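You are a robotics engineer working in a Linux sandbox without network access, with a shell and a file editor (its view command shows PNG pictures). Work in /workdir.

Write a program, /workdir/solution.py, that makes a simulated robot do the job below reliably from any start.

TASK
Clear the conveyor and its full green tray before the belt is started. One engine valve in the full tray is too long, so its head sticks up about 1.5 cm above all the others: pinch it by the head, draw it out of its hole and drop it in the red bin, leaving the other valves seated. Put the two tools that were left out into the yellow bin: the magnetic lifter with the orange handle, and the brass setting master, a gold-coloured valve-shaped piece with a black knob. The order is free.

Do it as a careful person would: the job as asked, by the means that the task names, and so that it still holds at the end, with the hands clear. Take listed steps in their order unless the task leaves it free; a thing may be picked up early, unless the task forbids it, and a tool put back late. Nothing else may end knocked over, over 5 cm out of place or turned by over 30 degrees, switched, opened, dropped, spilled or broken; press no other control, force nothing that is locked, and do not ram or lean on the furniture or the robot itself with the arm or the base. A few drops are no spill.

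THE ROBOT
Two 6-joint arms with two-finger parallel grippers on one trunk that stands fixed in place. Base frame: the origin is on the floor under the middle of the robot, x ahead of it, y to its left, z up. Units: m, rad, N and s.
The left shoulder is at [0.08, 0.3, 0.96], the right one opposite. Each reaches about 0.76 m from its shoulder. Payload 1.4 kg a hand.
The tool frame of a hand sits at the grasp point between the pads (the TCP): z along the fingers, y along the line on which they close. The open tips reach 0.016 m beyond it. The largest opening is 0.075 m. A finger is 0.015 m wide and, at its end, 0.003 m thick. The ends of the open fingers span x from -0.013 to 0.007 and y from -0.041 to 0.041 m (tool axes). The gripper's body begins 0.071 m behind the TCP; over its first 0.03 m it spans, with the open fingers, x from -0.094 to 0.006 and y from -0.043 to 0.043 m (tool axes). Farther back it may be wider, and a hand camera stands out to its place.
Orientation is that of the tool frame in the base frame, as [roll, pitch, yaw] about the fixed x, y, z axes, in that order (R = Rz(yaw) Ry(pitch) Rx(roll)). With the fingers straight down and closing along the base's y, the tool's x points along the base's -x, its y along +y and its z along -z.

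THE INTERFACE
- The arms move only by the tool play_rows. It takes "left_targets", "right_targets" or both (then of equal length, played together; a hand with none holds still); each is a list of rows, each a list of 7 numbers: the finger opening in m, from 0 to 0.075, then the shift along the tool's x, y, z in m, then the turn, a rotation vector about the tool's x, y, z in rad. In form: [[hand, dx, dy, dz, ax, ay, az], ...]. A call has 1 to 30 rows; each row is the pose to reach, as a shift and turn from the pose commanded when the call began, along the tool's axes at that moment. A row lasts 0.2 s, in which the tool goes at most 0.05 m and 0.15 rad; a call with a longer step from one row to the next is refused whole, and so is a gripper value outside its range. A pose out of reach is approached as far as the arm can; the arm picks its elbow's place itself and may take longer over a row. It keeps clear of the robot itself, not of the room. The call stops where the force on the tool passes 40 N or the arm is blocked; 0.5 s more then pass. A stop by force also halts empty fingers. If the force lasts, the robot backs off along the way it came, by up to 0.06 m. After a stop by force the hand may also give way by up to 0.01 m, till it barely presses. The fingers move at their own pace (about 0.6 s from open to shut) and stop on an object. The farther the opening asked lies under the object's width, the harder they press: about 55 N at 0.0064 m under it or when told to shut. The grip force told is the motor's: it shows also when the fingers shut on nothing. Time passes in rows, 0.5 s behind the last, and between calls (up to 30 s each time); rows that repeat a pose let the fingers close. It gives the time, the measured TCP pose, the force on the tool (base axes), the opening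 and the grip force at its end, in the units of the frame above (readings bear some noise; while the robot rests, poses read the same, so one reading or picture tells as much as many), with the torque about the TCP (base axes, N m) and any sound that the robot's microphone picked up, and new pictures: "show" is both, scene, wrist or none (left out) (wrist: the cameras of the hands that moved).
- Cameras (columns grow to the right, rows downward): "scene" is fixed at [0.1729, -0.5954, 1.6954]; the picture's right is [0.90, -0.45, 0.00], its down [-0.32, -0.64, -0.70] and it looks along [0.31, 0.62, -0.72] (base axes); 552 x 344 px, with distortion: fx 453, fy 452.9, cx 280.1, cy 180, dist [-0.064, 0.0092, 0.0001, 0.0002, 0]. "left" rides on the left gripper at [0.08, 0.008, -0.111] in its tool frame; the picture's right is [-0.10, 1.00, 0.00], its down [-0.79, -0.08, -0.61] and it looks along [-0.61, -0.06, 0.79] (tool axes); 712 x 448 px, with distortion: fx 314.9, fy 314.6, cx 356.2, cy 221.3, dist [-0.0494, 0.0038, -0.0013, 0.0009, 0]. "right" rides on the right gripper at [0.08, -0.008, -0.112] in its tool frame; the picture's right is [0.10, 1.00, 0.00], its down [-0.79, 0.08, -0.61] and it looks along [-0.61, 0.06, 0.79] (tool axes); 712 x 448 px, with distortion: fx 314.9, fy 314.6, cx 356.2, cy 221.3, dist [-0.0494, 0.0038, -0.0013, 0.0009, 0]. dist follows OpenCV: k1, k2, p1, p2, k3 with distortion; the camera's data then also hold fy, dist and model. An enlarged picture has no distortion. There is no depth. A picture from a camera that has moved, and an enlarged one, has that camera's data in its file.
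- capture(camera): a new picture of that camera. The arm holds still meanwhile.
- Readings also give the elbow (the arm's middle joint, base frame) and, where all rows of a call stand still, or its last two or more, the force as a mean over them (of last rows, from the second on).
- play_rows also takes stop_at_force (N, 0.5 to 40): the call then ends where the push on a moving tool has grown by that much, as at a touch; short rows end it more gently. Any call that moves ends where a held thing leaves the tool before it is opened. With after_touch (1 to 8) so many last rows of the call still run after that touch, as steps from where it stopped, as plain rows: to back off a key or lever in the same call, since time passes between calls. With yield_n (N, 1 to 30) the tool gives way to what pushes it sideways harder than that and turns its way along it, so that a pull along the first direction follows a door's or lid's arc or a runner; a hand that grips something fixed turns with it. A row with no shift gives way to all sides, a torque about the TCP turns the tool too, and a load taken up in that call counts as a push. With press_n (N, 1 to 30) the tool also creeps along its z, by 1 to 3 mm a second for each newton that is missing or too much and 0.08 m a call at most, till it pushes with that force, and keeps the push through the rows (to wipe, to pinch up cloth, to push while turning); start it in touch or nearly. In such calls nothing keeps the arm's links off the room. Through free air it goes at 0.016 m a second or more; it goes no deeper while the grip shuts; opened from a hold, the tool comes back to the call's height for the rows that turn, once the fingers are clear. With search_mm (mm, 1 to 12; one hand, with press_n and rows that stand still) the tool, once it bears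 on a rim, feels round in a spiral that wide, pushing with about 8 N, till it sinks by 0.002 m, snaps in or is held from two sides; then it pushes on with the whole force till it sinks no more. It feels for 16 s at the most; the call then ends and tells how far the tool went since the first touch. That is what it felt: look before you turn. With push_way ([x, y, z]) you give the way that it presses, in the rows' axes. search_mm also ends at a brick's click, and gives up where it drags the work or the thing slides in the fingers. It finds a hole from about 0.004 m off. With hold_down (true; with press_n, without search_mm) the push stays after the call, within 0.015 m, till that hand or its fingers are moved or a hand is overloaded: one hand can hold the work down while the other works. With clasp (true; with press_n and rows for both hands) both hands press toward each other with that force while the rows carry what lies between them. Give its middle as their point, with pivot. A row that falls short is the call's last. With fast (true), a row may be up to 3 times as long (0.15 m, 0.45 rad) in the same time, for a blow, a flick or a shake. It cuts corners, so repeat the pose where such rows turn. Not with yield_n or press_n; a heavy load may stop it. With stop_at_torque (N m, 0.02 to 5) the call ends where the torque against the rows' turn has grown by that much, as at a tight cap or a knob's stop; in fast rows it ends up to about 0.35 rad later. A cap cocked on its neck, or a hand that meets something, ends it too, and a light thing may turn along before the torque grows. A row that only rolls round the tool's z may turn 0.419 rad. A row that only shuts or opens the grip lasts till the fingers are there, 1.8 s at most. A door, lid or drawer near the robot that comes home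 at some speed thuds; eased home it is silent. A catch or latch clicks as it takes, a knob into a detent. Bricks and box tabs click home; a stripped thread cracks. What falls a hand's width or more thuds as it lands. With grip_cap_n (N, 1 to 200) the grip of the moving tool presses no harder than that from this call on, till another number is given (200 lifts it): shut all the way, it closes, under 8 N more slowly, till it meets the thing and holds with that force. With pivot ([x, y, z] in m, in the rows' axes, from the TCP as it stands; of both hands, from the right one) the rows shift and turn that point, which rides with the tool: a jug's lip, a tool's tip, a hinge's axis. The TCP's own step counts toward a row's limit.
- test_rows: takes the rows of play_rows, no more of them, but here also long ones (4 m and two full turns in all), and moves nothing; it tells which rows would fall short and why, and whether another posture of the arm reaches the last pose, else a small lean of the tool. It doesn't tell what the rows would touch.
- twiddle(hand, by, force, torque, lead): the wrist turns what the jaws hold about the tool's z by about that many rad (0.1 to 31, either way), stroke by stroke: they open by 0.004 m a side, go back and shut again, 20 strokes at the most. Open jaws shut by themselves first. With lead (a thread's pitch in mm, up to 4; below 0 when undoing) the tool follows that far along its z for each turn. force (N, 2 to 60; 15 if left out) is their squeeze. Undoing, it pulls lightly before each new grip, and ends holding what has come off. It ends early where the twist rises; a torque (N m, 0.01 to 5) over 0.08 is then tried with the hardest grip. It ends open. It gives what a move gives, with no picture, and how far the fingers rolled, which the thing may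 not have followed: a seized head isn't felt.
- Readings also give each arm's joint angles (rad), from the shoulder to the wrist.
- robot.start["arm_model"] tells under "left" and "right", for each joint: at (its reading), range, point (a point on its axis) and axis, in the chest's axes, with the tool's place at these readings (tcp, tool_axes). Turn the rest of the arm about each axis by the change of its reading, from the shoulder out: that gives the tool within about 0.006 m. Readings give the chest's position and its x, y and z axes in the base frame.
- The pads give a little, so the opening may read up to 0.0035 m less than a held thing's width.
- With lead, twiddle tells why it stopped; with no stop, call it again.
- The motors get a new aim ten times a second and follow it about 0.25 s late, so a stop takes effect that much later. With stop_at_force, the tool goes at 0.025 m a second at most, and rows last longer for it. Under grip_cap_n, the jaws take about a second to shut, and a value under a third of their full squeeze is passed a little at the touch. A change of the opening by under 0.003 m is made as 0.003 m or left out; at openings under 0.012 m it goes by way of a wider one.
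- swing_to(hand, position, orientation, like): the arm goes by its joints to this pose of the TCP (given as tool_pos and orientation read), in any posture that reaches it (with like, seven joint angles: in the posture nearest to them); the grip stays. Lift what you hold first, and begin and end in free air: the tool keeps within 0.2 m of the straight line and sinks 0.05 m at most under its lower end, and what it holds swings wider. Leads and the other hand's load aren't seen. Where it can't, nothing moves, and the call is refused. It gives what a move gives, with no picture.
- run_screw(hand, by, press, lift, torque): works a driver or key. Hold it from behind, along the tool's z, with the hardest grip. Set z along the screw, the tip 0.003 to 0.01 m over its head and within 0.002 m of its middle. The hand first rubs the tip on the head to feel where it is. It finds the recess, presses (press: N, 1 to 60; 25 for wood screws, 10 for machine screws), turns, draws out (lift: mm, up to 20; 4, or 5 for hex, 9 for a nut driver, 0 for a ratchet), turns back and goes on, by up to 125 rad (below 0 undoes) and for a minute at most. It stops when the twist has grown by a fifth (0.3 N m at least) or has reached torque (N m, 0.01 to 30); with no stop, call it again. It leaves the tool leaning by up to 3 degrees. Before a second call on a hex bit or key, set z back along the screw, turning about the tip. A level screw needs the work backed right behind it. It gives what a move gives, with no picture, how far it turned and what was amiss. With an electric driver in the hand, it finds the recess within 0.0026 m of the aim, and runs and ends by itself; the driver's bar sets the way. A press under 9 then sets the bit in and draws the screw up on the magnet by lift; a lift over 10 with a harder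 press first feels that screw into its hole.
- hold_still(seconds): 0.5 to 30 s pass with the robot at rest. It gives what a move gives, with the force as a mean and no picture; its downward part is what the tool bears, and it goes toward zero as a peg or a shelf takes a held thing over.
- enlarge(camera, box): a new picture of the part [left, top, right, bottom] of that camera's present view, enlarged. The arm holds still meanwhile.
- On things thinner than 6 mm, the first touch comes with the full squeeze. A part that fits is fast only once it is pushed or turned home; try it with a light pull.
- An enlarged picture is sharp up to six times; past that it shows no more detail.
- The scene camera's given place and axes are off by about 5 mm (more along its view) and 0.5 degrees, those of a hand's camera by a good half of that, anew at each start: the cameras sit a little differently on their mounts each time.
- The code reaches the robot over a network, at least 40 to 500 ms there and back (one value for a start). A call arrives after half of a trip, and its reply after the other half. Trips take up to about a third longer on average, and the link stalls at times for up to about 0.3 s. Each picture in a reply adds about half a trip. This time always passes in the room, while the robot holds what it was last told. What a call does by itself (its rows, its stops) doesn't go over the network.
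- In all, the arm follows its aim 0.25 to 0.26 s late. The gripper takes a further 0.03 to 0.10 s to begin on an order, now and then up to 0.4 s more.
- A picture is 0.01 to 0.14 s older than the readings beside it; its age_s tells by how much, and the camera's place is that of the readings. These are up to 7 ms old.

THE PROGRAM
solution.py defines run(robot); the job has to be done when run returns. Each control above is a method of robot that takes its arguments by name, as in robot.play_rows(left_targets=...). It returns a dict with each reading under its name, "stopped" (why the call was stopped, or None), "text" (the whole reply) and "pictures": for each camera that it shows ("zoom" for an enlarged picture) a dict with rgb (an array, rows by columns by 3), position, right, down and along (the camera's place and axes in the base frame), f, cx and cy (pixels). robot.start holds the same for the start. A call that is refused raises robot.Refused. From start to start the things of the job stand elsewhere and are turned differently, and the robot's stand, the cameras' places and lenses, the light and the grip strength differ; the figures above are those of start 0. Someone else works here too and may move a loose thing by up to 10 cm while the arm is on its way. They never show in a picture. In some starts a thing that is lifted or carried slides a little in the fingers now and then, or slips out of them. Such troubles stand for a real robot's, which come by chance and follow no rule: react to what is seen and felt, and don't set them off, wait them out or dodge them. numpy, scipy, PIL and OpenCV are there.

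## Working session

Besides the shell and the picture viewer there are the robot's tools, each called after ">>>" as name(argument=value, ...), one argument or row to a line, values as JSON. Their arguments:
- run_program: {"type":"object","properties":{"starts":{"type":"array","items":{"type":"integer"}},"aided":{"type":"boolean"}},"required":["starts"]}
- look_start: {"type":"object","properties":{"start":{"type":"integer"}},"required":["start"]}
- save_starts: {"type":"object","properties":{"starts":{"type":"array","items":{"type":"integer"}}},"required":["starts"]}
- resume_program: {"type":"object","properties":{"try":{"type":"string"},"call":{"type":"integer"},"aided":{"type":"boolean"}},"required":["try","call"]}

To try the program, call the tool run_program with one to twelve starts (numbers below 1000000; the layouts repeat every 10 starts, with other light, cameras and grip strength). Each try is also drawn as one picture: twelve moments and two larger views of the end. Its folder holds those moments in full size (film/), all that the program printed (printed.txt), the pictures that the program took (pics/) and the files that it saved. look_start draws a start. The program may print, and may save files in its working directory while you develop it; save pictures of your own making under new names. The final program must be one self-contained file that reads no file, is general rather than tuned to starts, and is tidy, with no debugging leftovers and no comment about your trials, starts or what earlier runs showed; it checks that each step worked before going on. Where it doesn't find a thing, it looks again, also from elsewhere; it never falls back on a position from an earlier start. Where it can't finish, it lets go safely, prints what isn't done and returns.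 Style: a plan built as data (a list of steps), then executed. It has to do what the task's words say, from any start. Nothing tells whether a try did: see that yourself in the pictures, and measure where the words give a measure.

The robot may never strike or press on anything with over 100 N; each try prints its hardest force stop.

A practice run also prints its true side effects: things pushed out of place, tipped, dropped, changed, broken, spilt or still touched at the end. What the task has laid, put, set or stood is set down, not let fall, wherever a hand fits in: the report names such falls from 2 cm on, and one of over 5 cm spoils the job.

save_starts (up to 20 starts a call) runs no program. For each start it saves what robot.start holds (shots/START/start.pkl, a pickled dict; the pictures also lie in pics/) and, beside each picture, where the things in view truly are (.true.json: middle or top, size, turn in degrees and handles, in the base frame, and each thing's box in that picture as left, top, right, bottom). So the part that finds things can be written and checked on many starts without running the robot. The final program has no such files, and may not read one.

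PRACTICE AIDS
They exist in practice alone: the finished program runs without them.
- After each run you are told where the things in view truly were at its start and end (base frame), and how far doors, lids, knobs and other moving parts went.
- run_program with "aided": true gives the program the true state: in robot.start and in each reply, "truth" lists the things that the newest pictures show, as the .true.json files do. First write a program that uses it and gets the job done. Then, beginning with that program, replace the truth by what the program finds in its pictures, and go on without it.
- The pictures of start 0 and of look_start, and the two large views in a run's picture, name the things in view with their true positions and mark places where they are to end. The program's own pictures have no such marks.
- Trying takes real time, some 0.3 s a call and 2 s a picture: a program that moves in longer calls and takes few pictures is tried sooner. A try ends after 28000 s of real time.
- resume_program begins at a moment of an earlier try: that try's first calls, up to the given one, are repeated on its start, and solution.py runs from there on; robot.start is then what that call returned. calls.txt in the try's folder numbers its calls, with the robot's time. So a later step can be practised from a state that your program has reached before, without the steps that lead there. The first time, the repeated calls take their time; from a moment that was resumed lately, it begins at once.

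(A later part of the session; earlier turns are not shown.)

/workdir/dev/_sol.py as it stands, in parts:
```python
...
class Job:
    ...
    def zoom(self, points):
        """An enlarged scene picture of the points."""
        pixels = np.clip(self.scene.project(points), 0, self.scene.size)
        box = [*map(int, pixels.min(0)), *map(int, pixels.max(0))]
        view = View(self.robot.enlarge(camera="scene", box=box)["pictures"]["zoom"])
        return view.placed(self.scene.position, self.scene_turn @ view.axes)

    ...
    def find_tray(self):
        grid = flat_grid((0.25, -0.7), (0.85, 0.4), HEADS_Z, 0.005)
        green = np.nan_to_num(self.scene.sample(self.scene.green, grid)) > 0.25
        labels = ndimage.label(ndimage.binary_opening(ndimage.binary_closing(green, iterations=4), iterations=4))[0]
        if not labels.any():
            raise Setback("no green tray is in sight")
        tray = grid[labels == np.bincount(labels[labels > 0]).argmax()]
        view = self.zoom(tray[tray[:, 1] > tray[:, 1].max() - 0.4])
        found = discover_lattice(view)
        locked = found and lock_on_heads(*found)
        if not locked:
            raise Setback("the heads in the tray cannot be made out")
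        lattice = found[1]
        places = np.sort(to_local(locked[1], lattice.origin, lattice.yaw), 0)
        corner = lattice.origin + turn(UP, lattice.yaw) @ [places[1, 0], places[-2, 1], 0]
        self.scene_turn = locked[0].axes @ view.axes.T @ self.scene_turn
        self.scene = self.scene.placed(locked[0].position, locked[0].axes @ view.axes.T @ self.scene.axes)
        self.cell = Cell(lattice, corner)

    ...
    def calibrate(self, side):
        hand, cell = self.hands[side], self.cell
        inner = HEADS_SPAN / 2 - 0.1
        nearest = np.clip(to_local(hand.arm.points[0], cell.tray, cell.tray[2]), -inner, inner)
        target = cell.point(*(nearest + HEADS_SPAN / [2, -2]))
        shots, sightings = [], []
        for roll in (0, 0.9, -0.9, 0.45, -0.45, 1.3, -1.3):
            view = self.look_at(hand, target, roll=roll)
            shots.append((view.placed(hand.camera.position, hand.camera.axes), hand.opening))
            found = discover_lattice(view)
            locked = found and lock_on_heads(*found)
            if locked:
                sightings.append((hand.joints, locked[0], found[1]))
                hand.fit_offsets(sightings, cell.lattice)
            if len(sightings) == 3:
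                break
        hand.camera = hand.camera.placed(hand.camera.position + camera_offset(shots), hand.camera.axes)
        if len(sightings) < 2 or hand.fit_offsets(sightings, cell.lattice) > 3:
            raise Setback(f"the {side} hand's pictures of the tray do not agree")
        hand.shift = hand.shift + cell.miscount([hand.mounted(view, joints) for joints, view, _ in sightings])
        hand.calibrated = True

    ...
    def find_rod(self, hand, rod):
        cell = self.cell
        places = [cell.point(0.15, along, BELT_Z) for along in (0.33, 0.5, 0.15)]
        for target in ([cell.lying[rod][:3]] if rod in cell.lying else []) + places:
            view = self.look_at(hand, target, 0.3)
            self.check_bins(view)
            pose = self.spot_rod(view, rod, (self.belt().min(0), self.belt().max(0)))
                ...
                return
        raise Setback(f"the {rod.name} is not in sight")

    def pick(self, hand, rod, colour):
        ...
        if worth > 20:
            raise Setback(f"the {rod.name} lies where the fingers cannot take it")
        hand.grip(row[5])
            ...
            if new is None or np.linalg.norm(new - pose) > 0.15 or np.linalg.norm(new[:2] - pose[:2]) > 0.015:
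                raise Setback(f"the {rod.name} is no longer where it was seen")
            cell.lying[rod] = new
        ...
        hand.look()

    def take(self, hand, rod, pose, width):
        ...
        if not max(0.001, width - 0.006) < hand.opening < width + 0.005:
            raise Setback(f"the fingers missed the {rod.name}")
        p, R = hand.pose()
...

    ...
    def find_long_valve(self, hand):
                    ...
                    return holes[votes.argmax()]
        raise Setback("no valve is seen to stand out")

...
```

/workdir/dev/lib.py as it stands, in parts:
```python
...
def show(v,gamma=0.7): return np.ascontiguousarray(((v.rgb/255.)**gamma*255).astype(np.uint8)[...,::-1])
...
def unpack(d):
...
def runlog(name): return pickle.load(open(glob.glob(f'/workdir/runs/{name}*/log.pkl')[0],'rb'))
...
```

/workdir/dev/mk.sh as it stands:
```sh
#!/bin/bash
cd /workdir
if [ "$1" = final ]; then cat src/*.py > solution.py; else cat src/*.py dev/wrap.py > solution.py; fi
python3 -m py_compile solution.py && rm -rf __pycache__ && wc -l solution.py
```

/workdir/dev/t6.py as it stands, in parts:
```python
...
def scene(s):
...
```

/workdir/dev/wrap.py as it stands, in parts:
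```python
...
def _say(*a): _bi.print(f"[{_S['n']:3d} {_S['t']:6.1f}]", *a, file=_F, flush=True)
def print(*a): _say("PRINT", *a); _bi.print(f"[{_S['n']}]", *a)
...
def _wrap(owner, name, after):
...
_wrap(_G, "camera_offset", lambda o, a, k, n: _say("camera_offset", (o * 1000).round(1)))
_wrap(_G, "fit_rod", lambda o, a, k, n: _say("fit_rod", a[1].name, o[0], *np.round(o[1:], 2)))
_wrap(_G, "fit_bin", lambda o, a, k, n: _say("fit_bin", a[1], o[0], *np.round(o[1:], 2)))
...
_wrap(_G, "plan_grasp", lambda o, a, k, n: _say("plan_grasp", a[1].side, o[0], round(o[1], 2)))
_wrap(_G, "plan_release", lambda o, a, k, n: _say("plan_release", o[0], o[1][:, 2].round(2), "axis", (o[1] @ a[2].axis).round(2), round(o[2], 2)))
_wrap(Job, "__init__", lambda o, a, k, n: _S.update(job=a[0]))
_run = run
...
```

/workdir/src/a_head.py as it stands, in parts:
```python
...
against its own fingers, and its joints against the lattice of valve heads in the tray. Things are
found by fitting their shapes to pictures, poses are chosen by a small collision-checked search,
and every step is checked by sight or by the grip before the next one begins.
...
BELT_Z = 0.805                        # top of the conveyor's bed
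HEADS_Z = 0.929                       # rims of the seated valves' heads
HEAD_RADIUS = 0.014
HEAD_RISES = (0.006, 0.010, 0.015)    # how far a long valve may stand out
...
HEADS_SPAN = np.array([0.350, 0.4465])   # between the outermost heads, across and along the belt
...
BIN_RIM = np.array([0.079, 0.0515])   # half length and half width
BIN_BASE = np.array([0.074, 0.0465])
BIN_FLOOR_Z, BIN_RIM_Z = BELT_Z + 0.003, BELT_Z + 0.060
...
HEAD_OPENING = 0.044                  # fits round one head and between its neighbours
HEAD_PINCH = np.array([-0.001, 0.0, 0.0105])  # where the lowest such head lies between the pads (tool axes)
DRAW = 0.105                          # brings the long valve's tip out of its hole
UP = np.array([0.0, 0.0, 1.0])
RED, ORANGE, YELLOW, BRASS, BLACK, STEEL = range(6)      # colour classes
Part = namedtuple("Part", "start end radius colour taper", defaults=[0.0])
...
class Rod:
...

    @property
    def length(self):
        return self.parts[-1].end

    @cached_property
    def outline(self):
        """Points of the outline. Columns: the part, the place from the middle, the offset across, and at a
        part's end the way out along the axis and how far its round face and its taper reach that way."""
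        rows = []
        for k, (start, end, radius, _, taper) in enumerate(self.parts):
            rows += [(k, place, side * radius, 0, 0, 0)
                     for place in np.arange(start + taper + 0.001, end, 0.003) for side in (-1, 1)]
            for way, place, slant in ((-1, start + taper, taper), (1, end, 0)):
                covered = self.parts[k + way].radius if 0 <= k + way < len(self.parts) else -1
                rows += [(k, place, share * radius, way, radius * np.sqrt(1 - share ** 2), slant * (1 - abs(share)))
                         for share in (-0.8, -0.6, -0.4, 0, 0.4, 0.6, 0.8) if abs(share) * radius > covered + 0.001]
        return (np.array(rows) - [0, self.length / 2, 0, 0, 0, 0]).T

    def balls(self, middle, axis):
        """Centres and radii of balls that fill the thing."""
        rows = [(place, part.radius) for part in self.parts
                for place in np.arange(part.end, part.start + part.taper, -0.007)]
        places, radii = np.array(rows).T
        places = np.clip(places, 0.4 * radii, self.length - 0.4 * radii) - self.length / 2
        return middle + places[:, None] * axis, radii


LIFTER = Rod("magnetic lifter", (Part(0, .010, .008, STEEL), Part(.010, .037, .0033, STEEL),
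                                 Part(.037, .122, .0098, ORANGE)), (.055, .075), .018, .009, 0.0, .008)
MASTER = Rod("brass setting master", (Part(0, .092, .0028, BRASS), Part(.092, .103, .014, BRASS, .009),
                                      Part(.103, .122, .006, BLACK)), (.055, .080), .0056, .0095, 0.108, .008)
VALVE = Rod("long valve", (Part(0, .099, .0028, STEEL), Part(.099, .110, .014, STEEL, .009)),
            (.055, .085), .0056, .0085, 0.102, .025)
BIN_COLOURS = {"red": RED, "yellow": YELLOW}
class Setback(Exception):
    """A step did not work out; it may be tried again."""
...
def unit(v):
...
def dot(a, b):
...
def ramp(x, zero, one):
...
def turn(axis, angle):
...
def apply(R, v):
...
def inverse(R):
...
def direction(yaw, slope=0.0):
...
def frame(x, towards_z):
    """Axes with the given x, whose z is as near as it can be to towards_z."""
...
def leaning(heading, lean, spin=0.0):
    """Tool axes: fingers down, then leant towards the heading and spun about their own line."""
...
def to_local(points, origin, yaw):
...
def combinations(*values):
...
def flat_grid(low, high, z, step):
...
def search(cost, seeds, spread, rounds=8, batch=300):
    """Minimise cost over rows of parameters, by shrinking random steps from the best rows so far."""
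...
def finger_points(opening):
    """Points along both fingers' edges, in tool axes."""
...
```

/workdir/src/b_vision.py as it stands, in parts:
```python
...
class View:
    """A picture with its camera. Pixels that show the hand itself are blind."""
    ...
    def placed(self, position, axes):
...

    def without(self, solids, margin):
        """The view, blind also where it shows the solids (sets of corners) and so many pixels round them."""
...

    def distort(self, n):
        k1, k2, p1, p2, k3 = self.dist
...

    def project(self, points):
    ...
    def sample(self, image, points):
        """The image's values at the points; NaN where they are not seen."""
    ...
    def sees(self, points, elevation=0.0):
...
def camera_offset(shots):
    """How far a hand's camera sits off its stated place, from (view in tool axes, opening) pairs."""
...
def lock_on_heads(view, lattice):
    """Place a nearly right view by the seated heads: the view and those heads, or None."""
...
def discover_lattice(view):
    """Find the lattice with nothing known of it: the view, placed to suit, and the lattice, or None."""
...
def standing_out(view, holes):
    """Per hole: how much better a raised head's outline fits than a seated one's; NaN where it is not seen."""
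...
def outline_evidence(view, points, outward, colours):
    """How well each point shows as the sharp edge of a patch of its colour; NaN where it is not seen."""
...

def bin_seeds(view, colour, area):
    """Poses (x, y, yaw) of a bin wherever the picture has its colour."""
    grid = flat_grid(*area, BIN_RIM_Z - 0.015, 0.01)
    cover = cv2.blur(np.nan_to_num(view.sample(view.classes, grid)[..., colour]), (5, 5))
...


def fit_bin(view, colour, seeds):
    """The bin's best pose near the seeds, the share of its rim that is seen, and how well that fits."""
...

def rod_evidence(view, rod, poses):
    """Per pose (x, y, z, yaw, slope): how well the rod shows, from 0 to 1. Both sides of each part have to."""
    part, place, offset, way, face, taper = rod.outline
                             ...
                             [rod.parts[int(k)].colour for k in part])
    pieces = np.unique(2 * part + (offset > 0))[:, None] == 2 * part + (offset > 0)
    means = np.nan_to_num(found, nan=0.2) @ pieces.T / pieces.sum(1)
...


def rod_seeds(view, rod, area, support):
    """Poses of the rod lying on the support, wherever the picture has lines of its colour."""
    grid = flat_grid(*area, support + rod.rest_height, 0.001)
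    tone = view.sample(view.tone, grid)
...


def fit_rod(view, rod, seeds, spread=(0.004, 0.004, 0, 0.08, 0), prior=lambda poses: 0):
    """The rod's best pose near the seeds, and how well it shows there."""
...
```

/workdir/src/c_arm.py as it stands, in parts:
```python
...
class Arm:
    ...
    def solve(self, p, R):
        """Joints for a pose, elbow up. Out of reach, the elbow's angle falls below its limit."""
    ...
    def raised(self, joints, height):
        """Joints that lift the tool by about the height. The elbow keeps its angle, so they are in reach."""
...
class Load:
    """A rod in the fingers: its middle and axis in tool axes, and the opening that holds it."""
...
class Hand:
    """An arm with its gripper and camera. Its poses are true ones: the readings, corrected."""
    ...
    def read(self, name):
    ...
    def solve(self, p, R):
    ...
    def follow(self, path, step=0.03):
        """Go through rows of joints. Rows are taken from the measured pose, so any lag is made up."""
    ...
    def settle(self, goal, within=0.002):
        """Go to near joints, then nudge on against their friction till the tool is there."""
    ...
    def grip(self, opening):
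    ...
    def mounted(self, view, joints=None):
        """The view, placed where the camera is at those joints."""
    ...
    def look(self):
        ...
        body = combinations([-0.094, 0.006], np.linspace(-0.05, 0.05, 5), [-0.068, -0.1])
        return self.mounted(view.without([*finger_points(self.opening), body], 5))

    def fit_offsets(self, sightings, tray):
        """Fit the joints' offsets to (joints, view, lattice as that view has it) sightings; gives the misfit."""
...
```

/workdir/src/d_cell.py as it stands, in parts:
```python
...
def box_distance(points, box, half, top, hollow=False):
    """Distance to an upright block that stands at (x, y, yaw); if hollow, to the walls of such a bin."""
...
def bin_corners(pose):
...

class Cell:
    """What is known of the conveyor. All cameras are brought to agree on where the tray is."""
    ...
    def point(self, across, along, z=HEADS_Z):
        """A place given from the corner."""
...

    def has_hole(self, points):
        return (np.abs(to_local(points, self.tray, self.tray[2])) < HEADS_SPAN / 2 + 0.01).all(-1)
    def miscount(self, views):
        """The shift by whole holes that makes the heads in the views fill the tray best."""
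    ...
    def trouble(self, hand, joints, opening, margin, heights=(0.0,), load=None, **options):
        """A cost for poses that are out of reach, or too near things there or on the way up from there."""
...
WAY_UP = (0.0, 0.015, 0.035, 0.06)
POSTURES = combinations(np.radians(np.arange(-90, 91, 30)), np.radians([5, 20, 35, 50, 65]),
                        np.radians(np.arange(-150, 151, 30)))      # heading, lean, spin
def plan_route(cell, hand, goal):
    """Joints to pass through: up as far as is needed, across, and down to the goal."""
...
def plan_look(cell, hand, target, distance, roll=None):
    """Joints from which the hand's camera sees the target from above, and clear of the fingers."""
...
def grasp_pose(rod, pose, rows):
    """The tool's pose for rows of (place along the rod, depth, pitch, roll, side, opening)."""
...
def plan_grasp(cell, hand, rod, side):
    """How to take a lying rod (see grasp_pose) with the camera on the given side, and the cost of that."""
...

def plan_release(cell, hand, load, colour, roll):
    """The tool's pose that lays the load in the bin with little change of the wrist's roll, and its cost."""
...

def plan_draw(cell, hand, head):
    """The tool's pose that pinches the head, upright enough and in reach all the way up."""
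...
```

View /tmp/m.png

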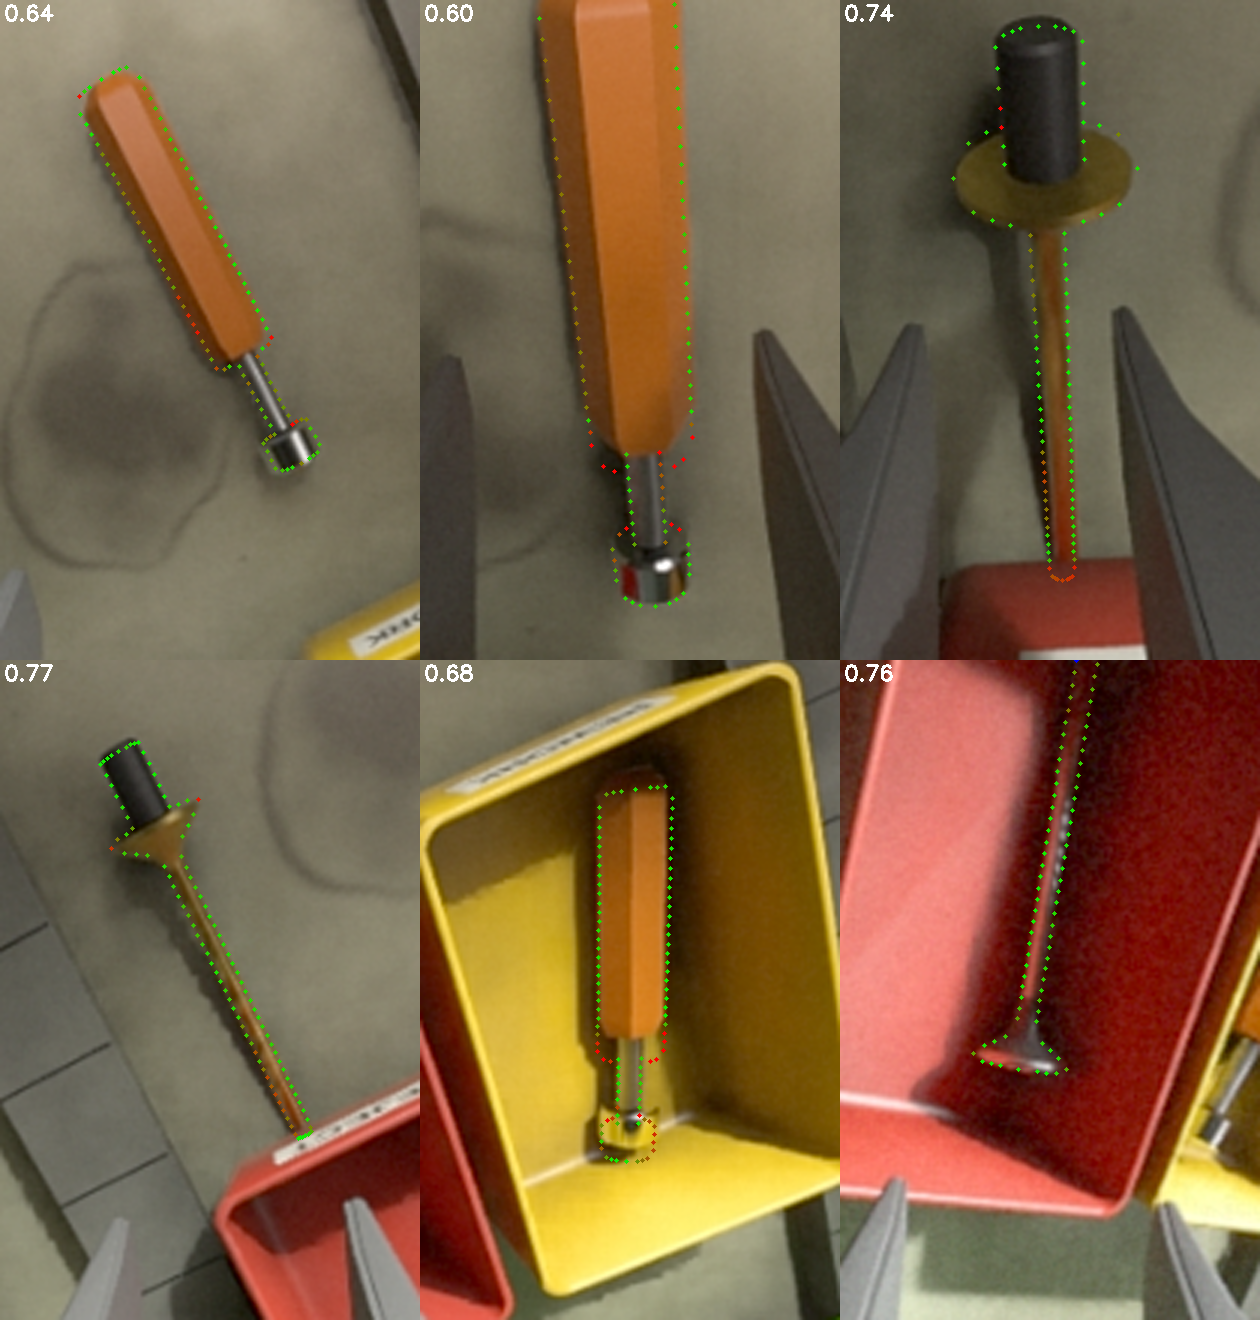

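```bash
cd /workdir; python3 - <<'E'
p='src/a_head.py'; s=open(p).read()
s=s.replace("Part(.037, .122, .0098, ORANGE))","Part(.037, .122, .0095, ORANGE, .004))")
s=s.replace("DRAW = 0.105 ","LET_GO = 0.010                        # how far the fingers open to let go\nDRAW = 0.105 ")
open(p,'w').write(s)

p='src/b_vision.py'; s=open(p).read()
i=s.index('    def without'); j=s.index('    def distort')
s=s[:i]+'''    def silhouette(self, solids):
        """The pixels that show the solids, each a set of corners."""
        pixels = np.zeros_like(self.blind)
        for corners in solids:
            cv2.fillConvexPoly(pixels, cv2.convexHull(np.rint(self.project(corners)).astype(np.int32)), 1)
        return pixels

    def without(self, pixels, margin):
        """The view, blind also at those pixels and so many more round them."""
        view = copy.copy(self)
        view.blind = self.blind | cv2.dilate(pixels, np.ones((2 * margin + 1,) * 2))
        for cached in ("smooth", "green", "tone", "classes"):
            vars(view).pop(cached, None)
        return view

'''+s[j:]
open(p,'w').write(s)

p='src/c_arm.py'; s=open(p).read()
s=s.replace("view.without([*finger_points(self.opening), body], 5)","view.without(view.silhouette([*finger_points(self.opening), body]), 5)")
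s=s.replace('''    def fit_offsets(''','''    def check_load(self, view):
        """Fit the load between the fingers anew, since it may have slid."""
        load, flat = self.load, turn([1, 0, 0], -np.pi / 2)       # lays the plane between the pads level
        held = np.r_[flat @ load.middle, np.arctan2(load.axis[2], load.axis[0]), 0]
        pinch = held[:3] + dot(flat @ HEAD_PINCH - held[:3], flat @ load.axis) * flat @ load.axis

        def prior(poses):
            astray = np.cross(pinch - poses[:, :3], direction(poses[:, 3]))[:, 2]
            return 0.02 * (astray / 0.004) ** 2 + 0.02 * np.linalg.norm((poses - held) / [.01, .01, 1, .2, 1], axis=1)

        view = view.placed(flat @ self.camera.position, flat @ self.camera.axes)
        pose, fit = fit_rod(view, load.rod, held, (0.012, 0.012, 0, 0.25, 0), prior)
        if fit > 0.35:
            load.middle, load.axis = pose[:3] @ flat, direction(pose[3]) @ flat

    def fit_offsets(''')
s=s.replace("dot(flat @ HEAD_PINCH - held[:3], flat @ load.axis) * flat @ load.axis","dot(HEAD_PINCH - load.middle, load.axis) * (flat @ load.axis)")
open(p,'w').write(s)

p='src/d_cell.py'; s=open(p).read()
s=s.replace('''    def has_hole(self''','''    @property
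    def belt(self):
        """The corners of the conveyor's free stretch, between its rails."""
        return np.array([self.point(across, along, BELT_Z) for across in (-0.01, 0.36) for along in (0.02, 0.72)])

    @property
    def holes(self):
        holes = self.lattice.nearest(self.corner) + combinations(*[np.arange(-20, 21)] * 2) @ self.lattice.steps
        return holes[self.has_hole(holes)]

    def holder(self, rod):
        """The colour of the bin that the rod lies in, if any."""
        return next((colour for colour, pose in self.bins.items()
                     if box_distance(self.lying[rod][:3], pose, BIN_BASE, BIN_RIM_Z) < 0), None)

    def resting_places(self, view, rod):
        """Where the rod may lie: the view of that place alone, its corners, its height and its bounds."""
        others = [rod_corners(other, pose) for other, pose in self.lying.items() if other is not rod]
        view = view.without(view.silhouette(others), 1)
        bins = [bin_corners(pose) for pose in self.bins.values()]
        middle = np.r_[self.belt.mean(0)[:2], self.tray[2]]
        yield view.without(view.silhouette(bins), 3), self.belt, BELT_Z, (middle, (0.205, 0.4))
        for corners, pose in zip(bins, self.bins.values()):
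            yield view.without(1 - view.silhouette([corners[:9]]), 6), corners[9:], BIN_FLOOR_Z, (pose, BIN_BASE)

    def has_hole(self''')
s=s.replace('''class Cell:''','''def rod_corners(rod, pose):
    widest = max(part.radius for part in rod.parts)
    box = combinations([-1, 1], [-1, 1], [-0.7, 0.7]) * [rod.length / 2, widest, widest]
    return pose[:3] + box @ frame(direction(*pose[3:]), UP).T


class Cell:''')
i=s.index('def plan_release'); j=s.index('def plan_draw')
s=s[:i]+'''def release_pose(load, place, rows):
    """The tool's pose for rows of (heading, lean, spin, along and across the place, height over its floor)."""
    R = leaning(*rows.T[:3])
    centres, radii = load.rod.balls(load.middle, load.axis)
    lowest = ((centres @ inverse(R))[..., 2] - radii).min(-1)
    flat = apply(turn(UP, place[2])[:2, :2], rows[..., 3:5]) + place[:2] - apply(R, load.middle)[..., :2]
    return np.concatenate([flat, (BIN_FLOOR_Z + 0.002 + np.abs(rows[..., 5]) - lowest)[..., None]], -1), R


def plan_release(cell, hand, load, place, roll, like=None):
    """How to lay the load down at a bin's place (see release_pose), and the cost of that."""
    opening = load.width + LET_GO
    centres, _ = load.rod.balls(load.middle, load.axis)
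    ends = centres[np.argsort(centres @ load.axis)[[0, -1]]]
    spread = np.array([0.3, 0.2, 0.3, 0.012, 0.015, 0.006])

    def cost(rows):
        p, R = release_pose(load, place, rows)
        joints, carried = hand.solve(p, R), p[:, None] + ends @ inverse(R)
        points, sizes = hand.balls(joints, opening)
        sunk = np.maximum(BIN_FLOOR_Z + 0.002 - (points[..., 2] - sizes).min(1), 0)
        lower, higher = np.take_along_axis(carried, np.argsort(carried[..., 2:], 1), 1).swapaxes(0, 1)
        landed = np.stack([lower, lower + (load.rod.length - 0.004) * unit((higher - lower) * [1, 1, 0])])
        outside = np.maximum(box_distance(landed, place, BIN_BASE - 0.011, 2.0), 0).max(0)
        change = 0.3 * (joints[:, 5] - roll) ** 2 + (0 if like is None else (((rows - like) / spread) ** 2).sum(1))
        return (cell.trouble(hand, joints, opening, 0.007, WAY_UP, load, support=BELT_Z) + 1000 * (sunk + outside)
                + ((higher[:, 2] - BIN_FLOOR_Z - 0.01) / load.rod.easy_fall) ** 2 + change)

    seeds = np.c_[POSTURES, np.zeros((len(POSTURES), 3))]
    return search(cost, seeds if like is None else np.vstack([seeds, like]), spread, rounds=12, batch=150)


'''+s[j:]
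open(p,'w').write(s)
E
cat > src/e_job.py <<'E'


# ---------------------------------------------------------------- the steps

class Job:
    def __init__(self, robot):
        self.robot = robot
        self.hands = {side: Hand(robot, side) for side in ("left", "right")}
        self.scene = View(robot.start["pictures"]["scene"])
        self.scene_turn = np.eye(3)   # corrects the scene camera's stated axes
        self.cell = None
        self.hole = None              # the long valve's

    def go(self, hand, joints):
        hand.follow(plan_route(self.cell, hand, joints))

    def look_at(self, hand, target, distance=0.27, roll=None):
        self.go(hand, plan_look(self.cell, hand, target, distance, roll))
        return hand.look()

    def zoom(self, points):
        """An enlarged scene picture of the points."""
        pixels = np.clip(self.scene.project(points), 0, self.scene.size)
        box = [*map(int, pixels.min(0)), *map(int, pixels.max(0))]
        view = View(self.robot.enlarge(camera="scene", box=box)["pictures"]["zoom"])
        return view.placed(self.scene.position, self.scene_turn @ view.axes)

    def outlooks(self, hand, first):
        """Views of the belt: of a likely place first, then all along it."""
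        for target in [first] + [self.cell.point(0.15, along, BELT_Z) for along in (0.2, 0.38, 0.55, 0.08)]:
            try:
                joints = plan_look(self.cell, hand, target, 0.3)
            except Setback:
                continue
            self.go(hand, joints)
            yield hand.look()

    def find_tray(self):
        grid = flat_grid((0.25, -0.7), (0.85, 0.4), HEADS_Z, 0.005)
        green = np.nan_to_num(self.scene.sample(self.scene.green, grid)) > 0.25
        labels = ndimage.label(ndimage.binary_opening(ndimage.binary_closing(green, iterations=4), iterations=4))[0]
        if not labels.any():
            raise Setback("no green tray is in sight")
        tray = grid[labels == np.bincount(labels[labels > 0]).argmax()]
        view = self.zoom(tray[tray[:, 1] > tray[:, 1].max() - 0.4])
        found = discover_lattice(view)
        locked = found and lock_on_heads(*found)
        if not locked:
            raise Setback("the heads in the tray cannot be made out")
        lattice = found[1]
        places = np.sort(to_local(locked[1], lattice.origin, lattice.yaw), 0)
        corner = lattice.origin + turn(UP, lattice.yaw) @ [places[1, 0], places[-2, 1], 0]
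        self.scene_turn = locked[0].axes @ view.axes.T @ self.scene_turn
        self.scene = self.scene.placed(locked[0].position, locked[0].axes @ view.axes.T @ self.scene.axes)
        self.cell = Cell(lattice, corner)

    def calibrate(self, side):
        hand, cell = self.hands[side], self.cell
        inner = HEADS_SPAN / 2 - 0.1
        nearest = np.clip(to_local(hand.arm.points[0], cell.tray, cell.tray[2]), -inner, inner)
        target = cell.point(*(nearest + HEADS_SPAN / [2, -2]))
        shots, sightings = [], []
        for roll in (0, 0.9, -0.9, 0.45, -0.45, 1.3, -1.3):
            view = self.look_at(hand, target, roll=roll)
            shots.append((view.placed(hand.camera.position, hand.camera.axes), hand.opening))
            found = discover_lattice(view)
            locked = found and lock_on_heads(*found)
            if locked:
                sightings.append((hand.joints, locked[0], found[1]))
                hand.fit_offsets(sightings, cell.lattice)
            if len(sightings) == 3:
                break
        hand.camera = hand.camera.placed(hand.camera.position + camera_offset(shots), hand.camera.axes)
        if len(sightings) < 2 or hand.fit_offsets(sightings, cell.lattice) > 3:
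            raise Setback(f"the {side} hand's pictures of the tray do not agree")
        hand.shift = hand.shift + cell.miscount([hand.mounted(view, joints) for joints, view, _ in sightings])
        hand.calibrated = True

    def spot_bins(self, view):
        """Bring the bins up to date from the view; gives the colours of those that it shows."""
        bins, shown = self.cell.bins, set()
        for colour, shade in BIN_COLOURS.items():
            pose, seen, fit = fit_bin(view, shade, bins[colour]) if colour in bins else (None, 1, 0)
            if seen > 0.4 and fit < 0.6:
                bins.pop(colour, None)
                pose, seen, fit = fit_bin(view, shade, bin_seeds(view, shade, self.cell.belt))
            if seen > 0.6 and fit > 0.6:
                bins[colour] = pose
                shown.add(colour)
        return shown

    def find_bins(self, hand):
        self.spot_bins(self.zoom(self.cell.belt))
        missing = set(BIN_COLOURS)
        likely = np.mean([*self.cell.bins.values()] or [self.cell.point(0.15, 0.3)], 0)
        for view in self.outlooks(hand, np.r_[likely[:2], BIN_RIM_Z]):
            missing -= self.spot_bins(view)
            if not missing:
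                return
        raise Setback(f"the {missing.pop()} bin is not in sight")

    def spot_rod(self, view, rod):
        """Bring the rod's place up to date from the view; tells whether it shows."""
        best = 0.45, None
        for part, corners, support, bounds in self.cell.resting_places(view, rod):
            def prior(poses):
                ends = poses[:, :3] + np.array([-0.5, 0.5])[:, None, None] * rod.length * direction(poses[:, 3])
                return 20 * np.maximum(box_distance(ends, *bounds, 2.0) - 0.003, 0).sum(0)

            pose, fit = fit_rod(part, rod, rod_seeds(part, rod, corners, support), prior=prior)
            best = max(best, (fit, pose), key=lambda option: option[0])
        if best[1] is not None:
            self.cell.lying[rod] = best[1]
        return best[1] is not None

    def find_rod(self, hand, rod):
        likely = self.cell.lying.pop(rod, hand.pose()[0])
        for view in self.outlooks(hand, np.r_[likely[:2], BELT_Z]):
            self.spot_bins(view)
            if self.spot_rod(view, rod):
                return
        raise Setback(f"the {rod.name} is not in sight")

    def survey(self, side):
        view = self.zoom(self.cell.belt)
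        self.spot_bins(view)
        for rod in (LIFTER, MASTER):
            self.spot_rod(view, rod)
        self.find_bins(self.hands[side])

    def pick(self, hand, rod, colour):
        cell, options = self.cell, []
        for side in (-1, 1):
            row, worth = plan_grasp(cell, hand, rod, side)
            p, R = grasp_pose(rod, cell.lying[rod], row)
            load = Load(rod, (cell.lying[rod][:3] - p) @ R, direction(*cell.lying[rod][3:]) @ R, rod.grip_width)
            later = plan_release(cell, hand, load, cell.bins[colour], hand.solve(p, R)[5])[1]
            options.append((worth + later, worth, row))
        _, worth, row = min(options, key=lambda option: option[0])
        if worth > 20:
            raise Setback(f"the {rod.name} lies where the fingers cannot take it")
        hand.grip(row[5])
        for height in (0.07, 0.025, 0.0):
            pose = cell.lying[rod]
            joints = hand.arm.raised(hand.solve(*grasp_pose(rod, pose, row)), height)
            if height > 0.05:
                self.go(hand, joints)
            hand.settle(joints, 0.002 + height / 10)
            if not self.spot_rod(hand.look(), rod) or apart(rod, cell.lying[rod], pose) > 0.008 + height / 7:
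                raise Setback(f"the {rod.name} is no longer where it was seen")
        self.take(hand, rod, cell.lying[rod], rod.grip_width)
        hand.follow([hand.arm.raised(hand.joints, 0.06)], step=0.015)
        hand.check_load(hand.look())

    def take(self, hand, rod, pose, width):
        opening = hand.asked
        hand.grip(0)
        if not max(0.001, width - 0.006) < hand.opening < width + 0.005:
            hand.grip(opening)
            raise Setback(f"the fingers missed the {rod.name}")
        p, R = hand.pose()
        hand.load = Load(rod, (pose[:3] - p) @ R * [1, 0, 1], unit(direction(*pose[3:]) @ R * [1, 0, 1]), hand.opening)
        self.cell.lying.pop(rod, None)

    def put(self, hand, colour):
        cell, load, row = self.cell, hand.load, None
        for height in (0.085, 0.075, 0.0):
            if colour not in cell.bins:
                raise Setback(f"the {colour} bin is no longer where it was seen")
            row, worth = plan_release(cell, hand, load, cell.bins[colour], hand.joints[5], row)
            joints = hand.arm.raised(hand.solve(*release_pose(load, cell.bins[colour], row)), height)
            if height:
                self.go(hand, joints)
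            hand.settle(joints, 0.003 + height / 30)
            view = hand.look()
            self.spot_bins(view)
            hand.check_load(view)
        p, R = hand.pose()
        axis = R @ load.axis
        cell.lying[load.rod] = np.r_[(p + R @ load.middle)[:2], BIN_FLOOR_Z + load.rod.rest_height,
                                     np.arctan2(axis[1], axis[0]), load.rod.rest_slope]
        hand.load = None
        hand.grip(load.width + LET_GO)
        hand.follow([hand.arm.raised(hand.joints, 0.085)], step=0.015)

    def stow(self, side, rod, colour):
        hand = self.hands[side]
        if len(self.cell.bins) < len(BIN_COLOURS):
            self.find_bins(hand)
        if not hand.load:
            self.find_rod(hand, rod)
            if self.cell.holder(rod) == colour:
                return
            self.pick(hand, rod, colour)
        self.put(hand, colour)
        if not self.spot_rod(hand.look(), rod):
            self.find_rod(hand, rod)
        if self.cell.holder(rod) != colour:
            raise Setback(f"the {rod.name} did not end in the {colour} bin")

    def find_long_valve(self, hand):
        cell = self.cell
        holes, votes = cell.holes, 0
        spots = [(0.12, -0.22, 0), (0.12, -0.1, -0.9), (0.12, -0.35, 0.9), (0.25, -0.1, 0), (0.25, -0.35, 0), (0, -0.22, 0)]
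        for across, along, roll in spots:
            locked = lock_on_heads(self.look_at(hand, cell.point(across, along), 0.24, roll), cell.lattice)
            if locked:
                votes = votes + np.nan_to_num(standing_out(locked[0], holes)) * locked[0].sees(holes, 25)
                if votes.max() > 0.3:
                    return holes[votes.argmax()]
        raise Setback("no valve is seen to stand out")

    def draw(self, hand):
        head = self.hole + HEAD_RISES[0] * UP
        p, R = plan_draw(self.cell, hand, head)
        hand.grip(HEAD_OPENING)
        self.go(hand, hand.solve(p + 0.05 * UP, R))
        for height in (0.05, 0.02, 0.0):
            hand.settle(hand.solve(p + height * UP, R), 0.0015 + height / 10)
            view = hand.look()
            locked = lock_on_heads(view, self.cell.lattice)
            if locked:
                p = view.position + view.axes @ locked[0].axes.T @ (head - locked[0].position) - R @ HEAD_PINCH
        if np.linalg.norm(hand.pose()[0] - p) > 0.002:
            hand.settle(hand.solve(p, R), 0.0015)
        middle = p + R @ HEAD_PINCH - (VALVE.length / 2 - 0.001) * UP
        self.take(hand, VALVE, np.r_[middle, 0, np.pi / 2], 2 * HEAD_RADIUS)
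        for low, high in ((0, 0.03), (0.03, 0.06), (0.06, DRAW)):
            hand.follow([hand.solve(p + height * UP, R) for height in np.arange(high, low + 0.001, -0.005)[::-1]])
        hand.follow([hand.arm.raised(hand.joints, 0.03)], step=0.01)
        hand.check_load(hand.look())

    def reject(self, side, colour):
        hand = self.hands[side]
        if not hand.load:
            try:
                self.hole = self.find_long_valve(hand)
            except Setback:
                if self.hole is None:
                    raise
            else:
                self.draw(hand)
        self.stow(side, VALVE, colour)

    def park(self, side):
        hand = self.hands[side]
        self.go(hand, hand.home)


Step = namedtuple("Step", "aim action arguments needs", defaults=[(), ()])
PLAN = [
    Step("find the tray", Job.find_tray),
    Step("calibrate the left hand", Job.calibrate, ["left"], ["find the tray"]),
    Step("find the bins", Job.survey, ["left"], ["find the tray"]),
    Step("put the lifter into the yellow bin", Job.stow, ["left", LIFTER, "yellow"], ["calibrate the left hand"]),
    Step("put the master into the yellow bin", Job.stow, ["left", MASTER, "yellow"], ["calibrate the left hand"]),
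    Step("take the left hand away", Job.park, ["left"], ["find the tray"]),
    Step("calibrate the right hand", Job.calibrate, ["right"], ["find the tray"]),
    Step("drop the long valve into the red bin", Job.reject, ["right", "red"], ["calibrate the right hand"]),
    Step("take the right hand away", Job.park, ["right"], ["find the tray"]),
]
ATTEMPTS = 4


def attempt(job, step):
    """Carry out a step, again after each setback; tells whether it got done."""
    for _ in range(ATTEMPTS):
        try:
            step.action(job, *step.arguments)
            return True
        except Setback as setback:
            print(f"{step.aim}: {setback}")
    return False


def run(robot):
    job, undone = Job(robot), []
    for step in PLAN:
        if set(step.needs) & set(undone) or not attempt(job, step):
            undone.append(step.aim)
    print("not done: " + "; ".join(undone) if undone else "all done")
E
python3 - <<'E'
p='/workdir/src/b_vision.py'; s=open(p).read()
s=s.replace("def bin_seeds(view, colour, area):","def bin_seeds(view, colour, corners):").replace("flat_grid(*area, BIN_RIM_Z - 0.015, 0.01)","flat_grid(corners.min(0), corners.max(0), BIN_RIM_Z - 0.015, 0.01)")
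s=s.replace("def rod_seeds(view, rod, area, support):","def rod_seeds(view, rod, corners, support):").replace("flat_grid(*area, support + rod.rest_height, 0.001)","flat_grid(corners.min(0), corners.max(0), support + rod.rest_height, 0.001)")
open(p,'w').write(s)
p='/workdir/src/d_cell.py'; s=open(p).read()
s=s.replace('''class Cell:''','''def apart(rod, first, second):
    """How far apart the rod's ends are in two poses."""
    swing = rod.length / 2 * (direction(*first[3:]) - direction(*second[3:]))
    return max(np.linalg.norm(first[:3] - second[:3] + side * swing) for side in (-1, 1))


class Cell:''')
open(p,'w').write(s)
p='/workdir/dev/wrap.py'; s=open(p).read()
s=s.replace('''_say("plan_release", o[0], o[1][:, 2].round(2), "axis", (o[1] @ a[2].axis).round(2), round(o[2], 2))''','''_say("plan_release", o[0], "axis", (leaning(*o[0][:3]) @ a[2].axis).round(2), round(o[1], 2))''')
s=s.replace('''_wrap(Job, "__init__"''','''_wrap(Hand, "check_load", lambda o, a, k, n: _say("load", a[0].load.middle, a[0].load.axis, "world", a[0].pose()[0] + a[0].pose()[1] @ a[0].load.middle))
_wrap(Job, "__init__"''')
s=s.replace('''_say("fit_rod", a[1].name, o[0], *np.round(o[1:], 2))''','''o[1] > 0.25 and _say("fit_rod", a[1].name[:6], o[0], *np.round(o[1:], 2))''')
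open(p,'w').write(s)
E
dev/mk.sh; cd dev; cat > t19.py <<'E'
from lib import *
L=runlog('009')
for k in (1,5,10,11,12,13,28,29,30):
    d=L['views'][k]; v=unpack(d['view']); off=np.array([-0.0145,0.010]); out=[]
    for c,n in ((RED,'reject bin'),(YELLOW,'rework bin')):
        T=d['truth']; tp=np.r_[np.array(T[n]['centre'][:2])+off,np.radians(T[n]['yaw'])]
        for seeds in (tp,tp+[0.03,0.03,0],tp+[0,0.05,0],bin_seeds(v,c,np.array([[0.35,-0.1],[0.75,0.6]]))):
            loc=fit_bin(v,c,seeds); out.append(f'{((loc[0][:2]-tp[:2])*1000).round().astype(int)} {loc[1]:.2f} {loc[2]:.2f}')
    print(k,' | '.join(out))
E
python3 t19.py
```

```text
1295 solution.py
1 [-3  1] 1.00 0.76 | [14  1] 1.00 0.64 | [-3 23] 1.00 0.41 | [-3  1] 1.00 0.76 | [-2  1] 1.00 0.85 | [34  1] 1.00 0.58 | [-2 34] 1.00 0.46 | [-2  1] 1.00 0.85
5 [-2  5] 0.42 0.86 | [-3 25] 0.45 0.81 | [-3 66] 0.50 0.58 | [-31  40] 0.42 0.80 | [-6 26] 0.55 0.72 | [-7 26] 0.55 0.72 | [-7 26] 0.55 0.72 | [-7 26] 0.55 0.72
10 [0 0] 0.57 0.78 | [0 0] 0.57 0.78 | [ 0 56] 0.65 0.58 | [-2  0] 0.57 0.84 | [-3 -1] 0.72 0.91 | [-3 -1] 0.75 0.91 | [-3 24] 0.60 0.79 | [-3 -1] 0.72 0.91
11 [14 14] 0.15 0.95 | [14 27] 0.15 0.95 | [16 63] 0.15 0.95 | [-13  38] 0.15 0.95 | [-3  3] 0.55 0.95 | [-2 22] 0.40 0.96 | [-2 46] 0.38 0.96 | [-3  3] 0.55 0.96
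12 [-1  5] 0.50 0.66 | [-1  5] 0.50 0.67 | [-4 55] 0.57 0.57 | [-1  5] 0.50 0.67 | [-2  3] 0.68 0.95 | [-1 35] 0.57 0.75 | [-1 48] 0.53 0.81 | [-2  3] 0.68 0.95
13 [-6  1] 0.68 0.86 | [-5  1] 0.68 0.88 | [-6  4] 0.70 0.82 | [-6  1] 0.68 0.85 | [-7  5] 1.00 0.87 | [-7 11] 1.00 0.67 | [-7  5] 1.00 0.86 | [-7  5] 1.00 0.87
28 [2 7] 0.82 0.65 | [2 7] 0.82 0.63 | [ 2 49] 0.75 0.49 | [2 6] 0.82 0.64 | [ 6 11] 0.78 0.79 | [ 6 11] 0.78 0.78 | [ 6 46] 0.75 0.40 | [ 5 10] 0.78 0.73
29 [10  2] 0.50 0.64 | [ 5 20] 0.47 0.76 | [ 5 47] 0.47 0.69 | [11  2] 0.55 0.44 | [7 9] 0.90 0.68 | [7 9] 0.90 0.66 | [16 10] 0.97 0.51 | [15 10] 0.97 0.51
30 [9 3] 0.65 0.65 | [9 4] 0.65 0.64 | [ 4 15] 0.62 0.68 | [4 2] 0.62 0.77 | [14 11] 0.93 0.59 | [14 12] 0.93 0.59 | [15 58] 0.68 0.37 | [14 11] 0.93 0.59
```

```bash
cd /workdir; python3 - <<'E'
p='src/b_vision.py'; s=open(p).read()
i=s.index('def bin_seeds'); j=s.index('def rod_evidence')
s=s[:i]+'''def agreement(evidence, piece, unseen=0.2):
    """How well an outline shows as a whole, from 0 to 1: each of its pieces has to."""
    members = np.unique(piece)[:, None] == piece
    means = np.nan_to_num(evidence, nan=unseen) @ members.T / members.sum(1)
    return np.exp(np.average(np.log(means + 0.05), 1, members.sum(1) ** 0.7)) - 0.05


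def bin_evidence(view, colour, poses, margin):
    """Per pose (x, y, yaw): how well the bin's rim shows."""
    places = np.vstack([combinations(np.linspace(-0.85, 0.85, 10), [-1, 1], [0]),
                        combinations([-1, 1], np.linspace(-0.75, 0.75, 8), [0])])
    axes = inverse(turn(UP, poses[:, 2]))
    rim = np.c_[poses[:, :2], np.full(len(poses), BIN_RIM_Z)][:, None] + places * [*BIN_RIM, 0] @ axes
    found = outline_evidence(view, rim, margin * np.trunc(places) @ axes, np.full(len(places), colour))
    return agreement(found, np.trunc(places) @ [1, 2, 0])


def fit_bin(view, colour, corners, known=None):
    """The bin's best pose within the corners, rather near the known one, and how well it shows there."""
    grid = flat_grid(corners.min(0), corners.max(0), BIN_RIM_Z - 0.015, 0.008)
    cover = cv2.blur(np.nan_to_num(view.sample(view.classes, grid)[..., colour]), (6, 6))
    places = grid.reshape(-1, 3)[np.argsort(-cover.ravel())[:300]]
    seeds = [[x, y, yaw] for x, y, _ in places for yaw in np.radians(np.arange(0, 180, 12))]

    def cost(poses):
        moved = 0 if known is None else np.linalg.norm((poses - known) * [1, 1, 0.07], axis=1)
        return (0.1 * ramp(moved, 0, 0.03) - 0.3 * bin_evidence(view, colour, poses, 0.006)
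                - 0.7 * bin_evidence(view, colour, poses, 0.002))

    pose, _ = min((search(cost, rows, [0.01, 0.01, 0.12], rounds=10, batch=150)
                   for rows in (seeds, known) if rows is not None), key=lambda option: option[1])
    return pose, bin_evidence(view, colour, pose[None], 0.002)[0]


'''+s[j:]
i=s.index('    pieces = np.unique'); j=s.index('def rod_seeds')
s=s[:i]+'    return agreement(found, 2 * part + (offset > 0))\n\n\n'+s[j:]
s=s.replace("how well the rod shows, from 0 to 1. Both sides of each part have to.","how well both sides of each of the rod's parts show.")
open(p,'w').write(s)
p='src/e_job.py'; s=open(p).read()
i=s.index('            pose, seen, fit = fit_bin(view, shade, bins[colour])'); j=s.index('        return shown')
s=s[:i]+'''            pose, fit = fit_bin(view, shade, self.cell.belt, bins.get(colour))
            if fit > 0.45:
                bins[colour] = pose
                shown.add(colour)
            elif colour in bins and fit > 0.25 and np.linalg.norm(pose[:2] - bins[colour][:2]) > 0.025:
                del bins[colour]
'''+s[j:]
open(p,'w').write(s)
E
cd dev; cat > t19.py <<'E'
from lib import *
L=runlog('009')
for k in (1,5,6,10,11,12,13,14,15,28,29,30):
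    d=L['views'][k]; v=unpack(d['view']); off=np.array([-0.0145,0.010]); out=[]; t=time.time()
    for c,n in ((RED,'reject bin'),(YELLOW,'rework bin')):
        T=d['truth']; tp=np.r_[np.array(T[n]['centre'][:2])+off,np.radians(T[n]['yaw'])]
        for known in (tp,tp+[0.03,0.03,0],tp+[0,0.05,0],None):
            loc=fit_bin(v,c,np.array([[0.35,-0.1],[0.75,0.6]]),known); out.append(f'{((loc[0][:2]-tp[:2])*1000).round().astype(int)} {loc[1]:.2f}')
    print(k,' | '.join(out),round((time.time()-t)/8,2))
E
python3 t19.py
```

```text
1 [-3  1] 0.81 | [-3  1] 0.81 | [-3  1] 0.81 | [-3  1] 0.81 | [-3  0] 0.87 | [-3  0] 0.87 | [-3  0] 0.87 | [-3  0] 0.87 0.39
5 [-3  5] 0.42 | [-31  34] 0.41 | [-31  34] 0.41 | [-31  34] 0.41 | [-6  5] 0.42 | [-7 26] 0.42 | [-7 26] 0.42 | [-7 26] 0.42 0.41
6 [0 0] 0.20 | [30 30] 0.17 | [ 0 50] 0.21 | [269 379] 0.20 | [-11  61] 0.29 | [-11  61] 0.29 | [-6 63] 0.29 | [-11  61] 0.29 0.46
10 [ 0 -1] 0.50 | [-2  5] 0.51 | [-2  5] 0.51 | [-2  5] 0.51 | [-3  0] 0.68 | [-3  0] 0.68 | [-3  0] 0.68 | [-3  0] 0.68 0.51
11 [1 0] 0.25 | [16 28] 0.27 | [ 1 50] 0.25 | [-12  56] 0.31 | [-3  1] 0.53 | [-2 48] 0.42 | [-2 48] 0.42 | [-2 48] 0.42 0.43
12 [-2 -1] 0.47 | [-2 -1] 0.47 | [-3 54] 0.40 | [-2 -1] 0.47 | [-2  3] 0.71 | [-2  3] 0.71 | [-2  3] 0.71 | [-2  3] 0.71 0.47
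13 [-5  2] 0.58 | [-6  3] 0.57 | [-6  3] 0.57 | [-6  3] 0.57 | [-7  5] 0.87 | [-7  5] 0.87 | [-7  5] 0.87 | [-7  5] 0.87 0.39
14 [-5  9] 0.34 | [-5 37] 0.35 | [-6 50] 0.34 | [-4 22] 0.34 | [-8  5] 0.54 | [-9 20] 0.54 | [-9 20] 0.54 | [-9 20] 0.54 0.39
15 [0 0] 0.20 | [28 28] 0.19 | [-2 47] 0.22 | [-26  64] 0.25 | [-13   7] 0.42 | [-12  64] 0.35 | [-11  47] 0.38 | [-12  64] 0.35 0.41
28 [1 6] 0.65 | [1 6] 0.65 | [1 6] 0.65 | [1 6] 0.65 | [ 6 11] 0.65 | [10 11] 0.59 | [31 35] 0.39 | [31 35] 0.39 0.38
29 [ 3 -1] 0.47 | [ 4 20] 0.46 | [ 4 47] 0.42 | [ 4 20] 0.46 | [8 9] 0.62 | [20 12] 0.48 | [32 12] 0.40 | [32 12] 0.40 0.46
30 [3 2] 0.54 | [3 2] 0.53 | [3 2] 0.53 | [3 2] 0.53 | [ 7 12] 0.73 | [10 12] 0.60 | [50  5] 0.41 | [50  5] 0.41 0.46
```

```bash
cd /workdir; python3 - <<'E'
p='src/b_vision.py'; s=open(p).read()
s=s.replace("(0.1 * ramp(moved, 0, 0.03)","(0.15 * ramp(moved, 0, 0.04)")
open(p,'w').write(s)
p='src/e_job.py'; s=open(p).read()
i=s.index('    def spot_bins'); j=s.index('    def spot_rod')
s=s[:i]+'''    def spot_bins(self, view):
        """Bring the bins up to date from the view. One that has gone from its place becomes doubtful."""
        bins = self.cell.bins
        for colour, shade in BIN_COLOURS.items():
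            pose, fit = fit_bin(view, shade, self.cell.belt, bins.get(colour))
            if fit > 0.5:
                bins[colour] = pose
                self.doubtful.discard(colour)
            elif colour in bins and np.linalg.norm(pose[:2] - bins[colour][:2]) > 0.025:
                self.doubtful.add(colour)

    def find_bins(self, hand):
        self.spot_bins(self.zoom(self.cell.belt))
        self.doubtful = set(BIN_COLOURS)
        likely = np.mean([*self.cell.bins.values()] or [self.cell.point(0.15, 0.3)], 0)
        for view in self.outlooks(hand, np.r_[likely[:2], BIN_RIM_Z]):
            self.spot_bins(view)
            if not self.doubtful:
                return
        raise Setback(f"the {min(self.doubtful)} bin is not in sight")

'''+s[j:]
s=s.replace("        self.hole = None  ","        self.doubtful = set(BIN_COLOURS)   # bins whose place is not sure\n        self.hole = None  ")
s=s.replace('''            if colour not in cell.bins:
                raise Setback(f"the {colour} bin is no longer where it was seen")
''','')
s=s.replace('''            hand.check_load(view)
        p, R = hand.pose()
        axis''','''            hand.check_load(view)
            if colour in self.doubtful:
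                raise Setback(f"the {colour} bin is no longer where it was seen")
        p, R = hand.pose()
        axis''')
s=s.replace("if len(self.cell.bins) < len(BIN_COLOURS):","if self.doubtful:")
s=s.replace('''    def park(self''','''    def back_off(self):
        """Take any hand that is down among the things straight up."""
        for hand in self.hands.values():
            lowest = hand.balls(hand.joints, hand.opening, hand.load)[0][:, 2].min()
            if lowest < BIN_RIM_Z + 0.02:
                hand.follow([hand.arm.raised(hand.joints, BIN_RIM_Z + 0.03 - lowest)], step=0.015)

    def park(self''')
s=s.replace('''    for _ in range(ATTEMPTS):
        try:
''','''    for count in range(ATTEMPTS):
        try:
            if count:
                job.back_off()
''')
open(p,'w').write(s)
E
dev/mk.sh
```

```text
1308 solution.py
```

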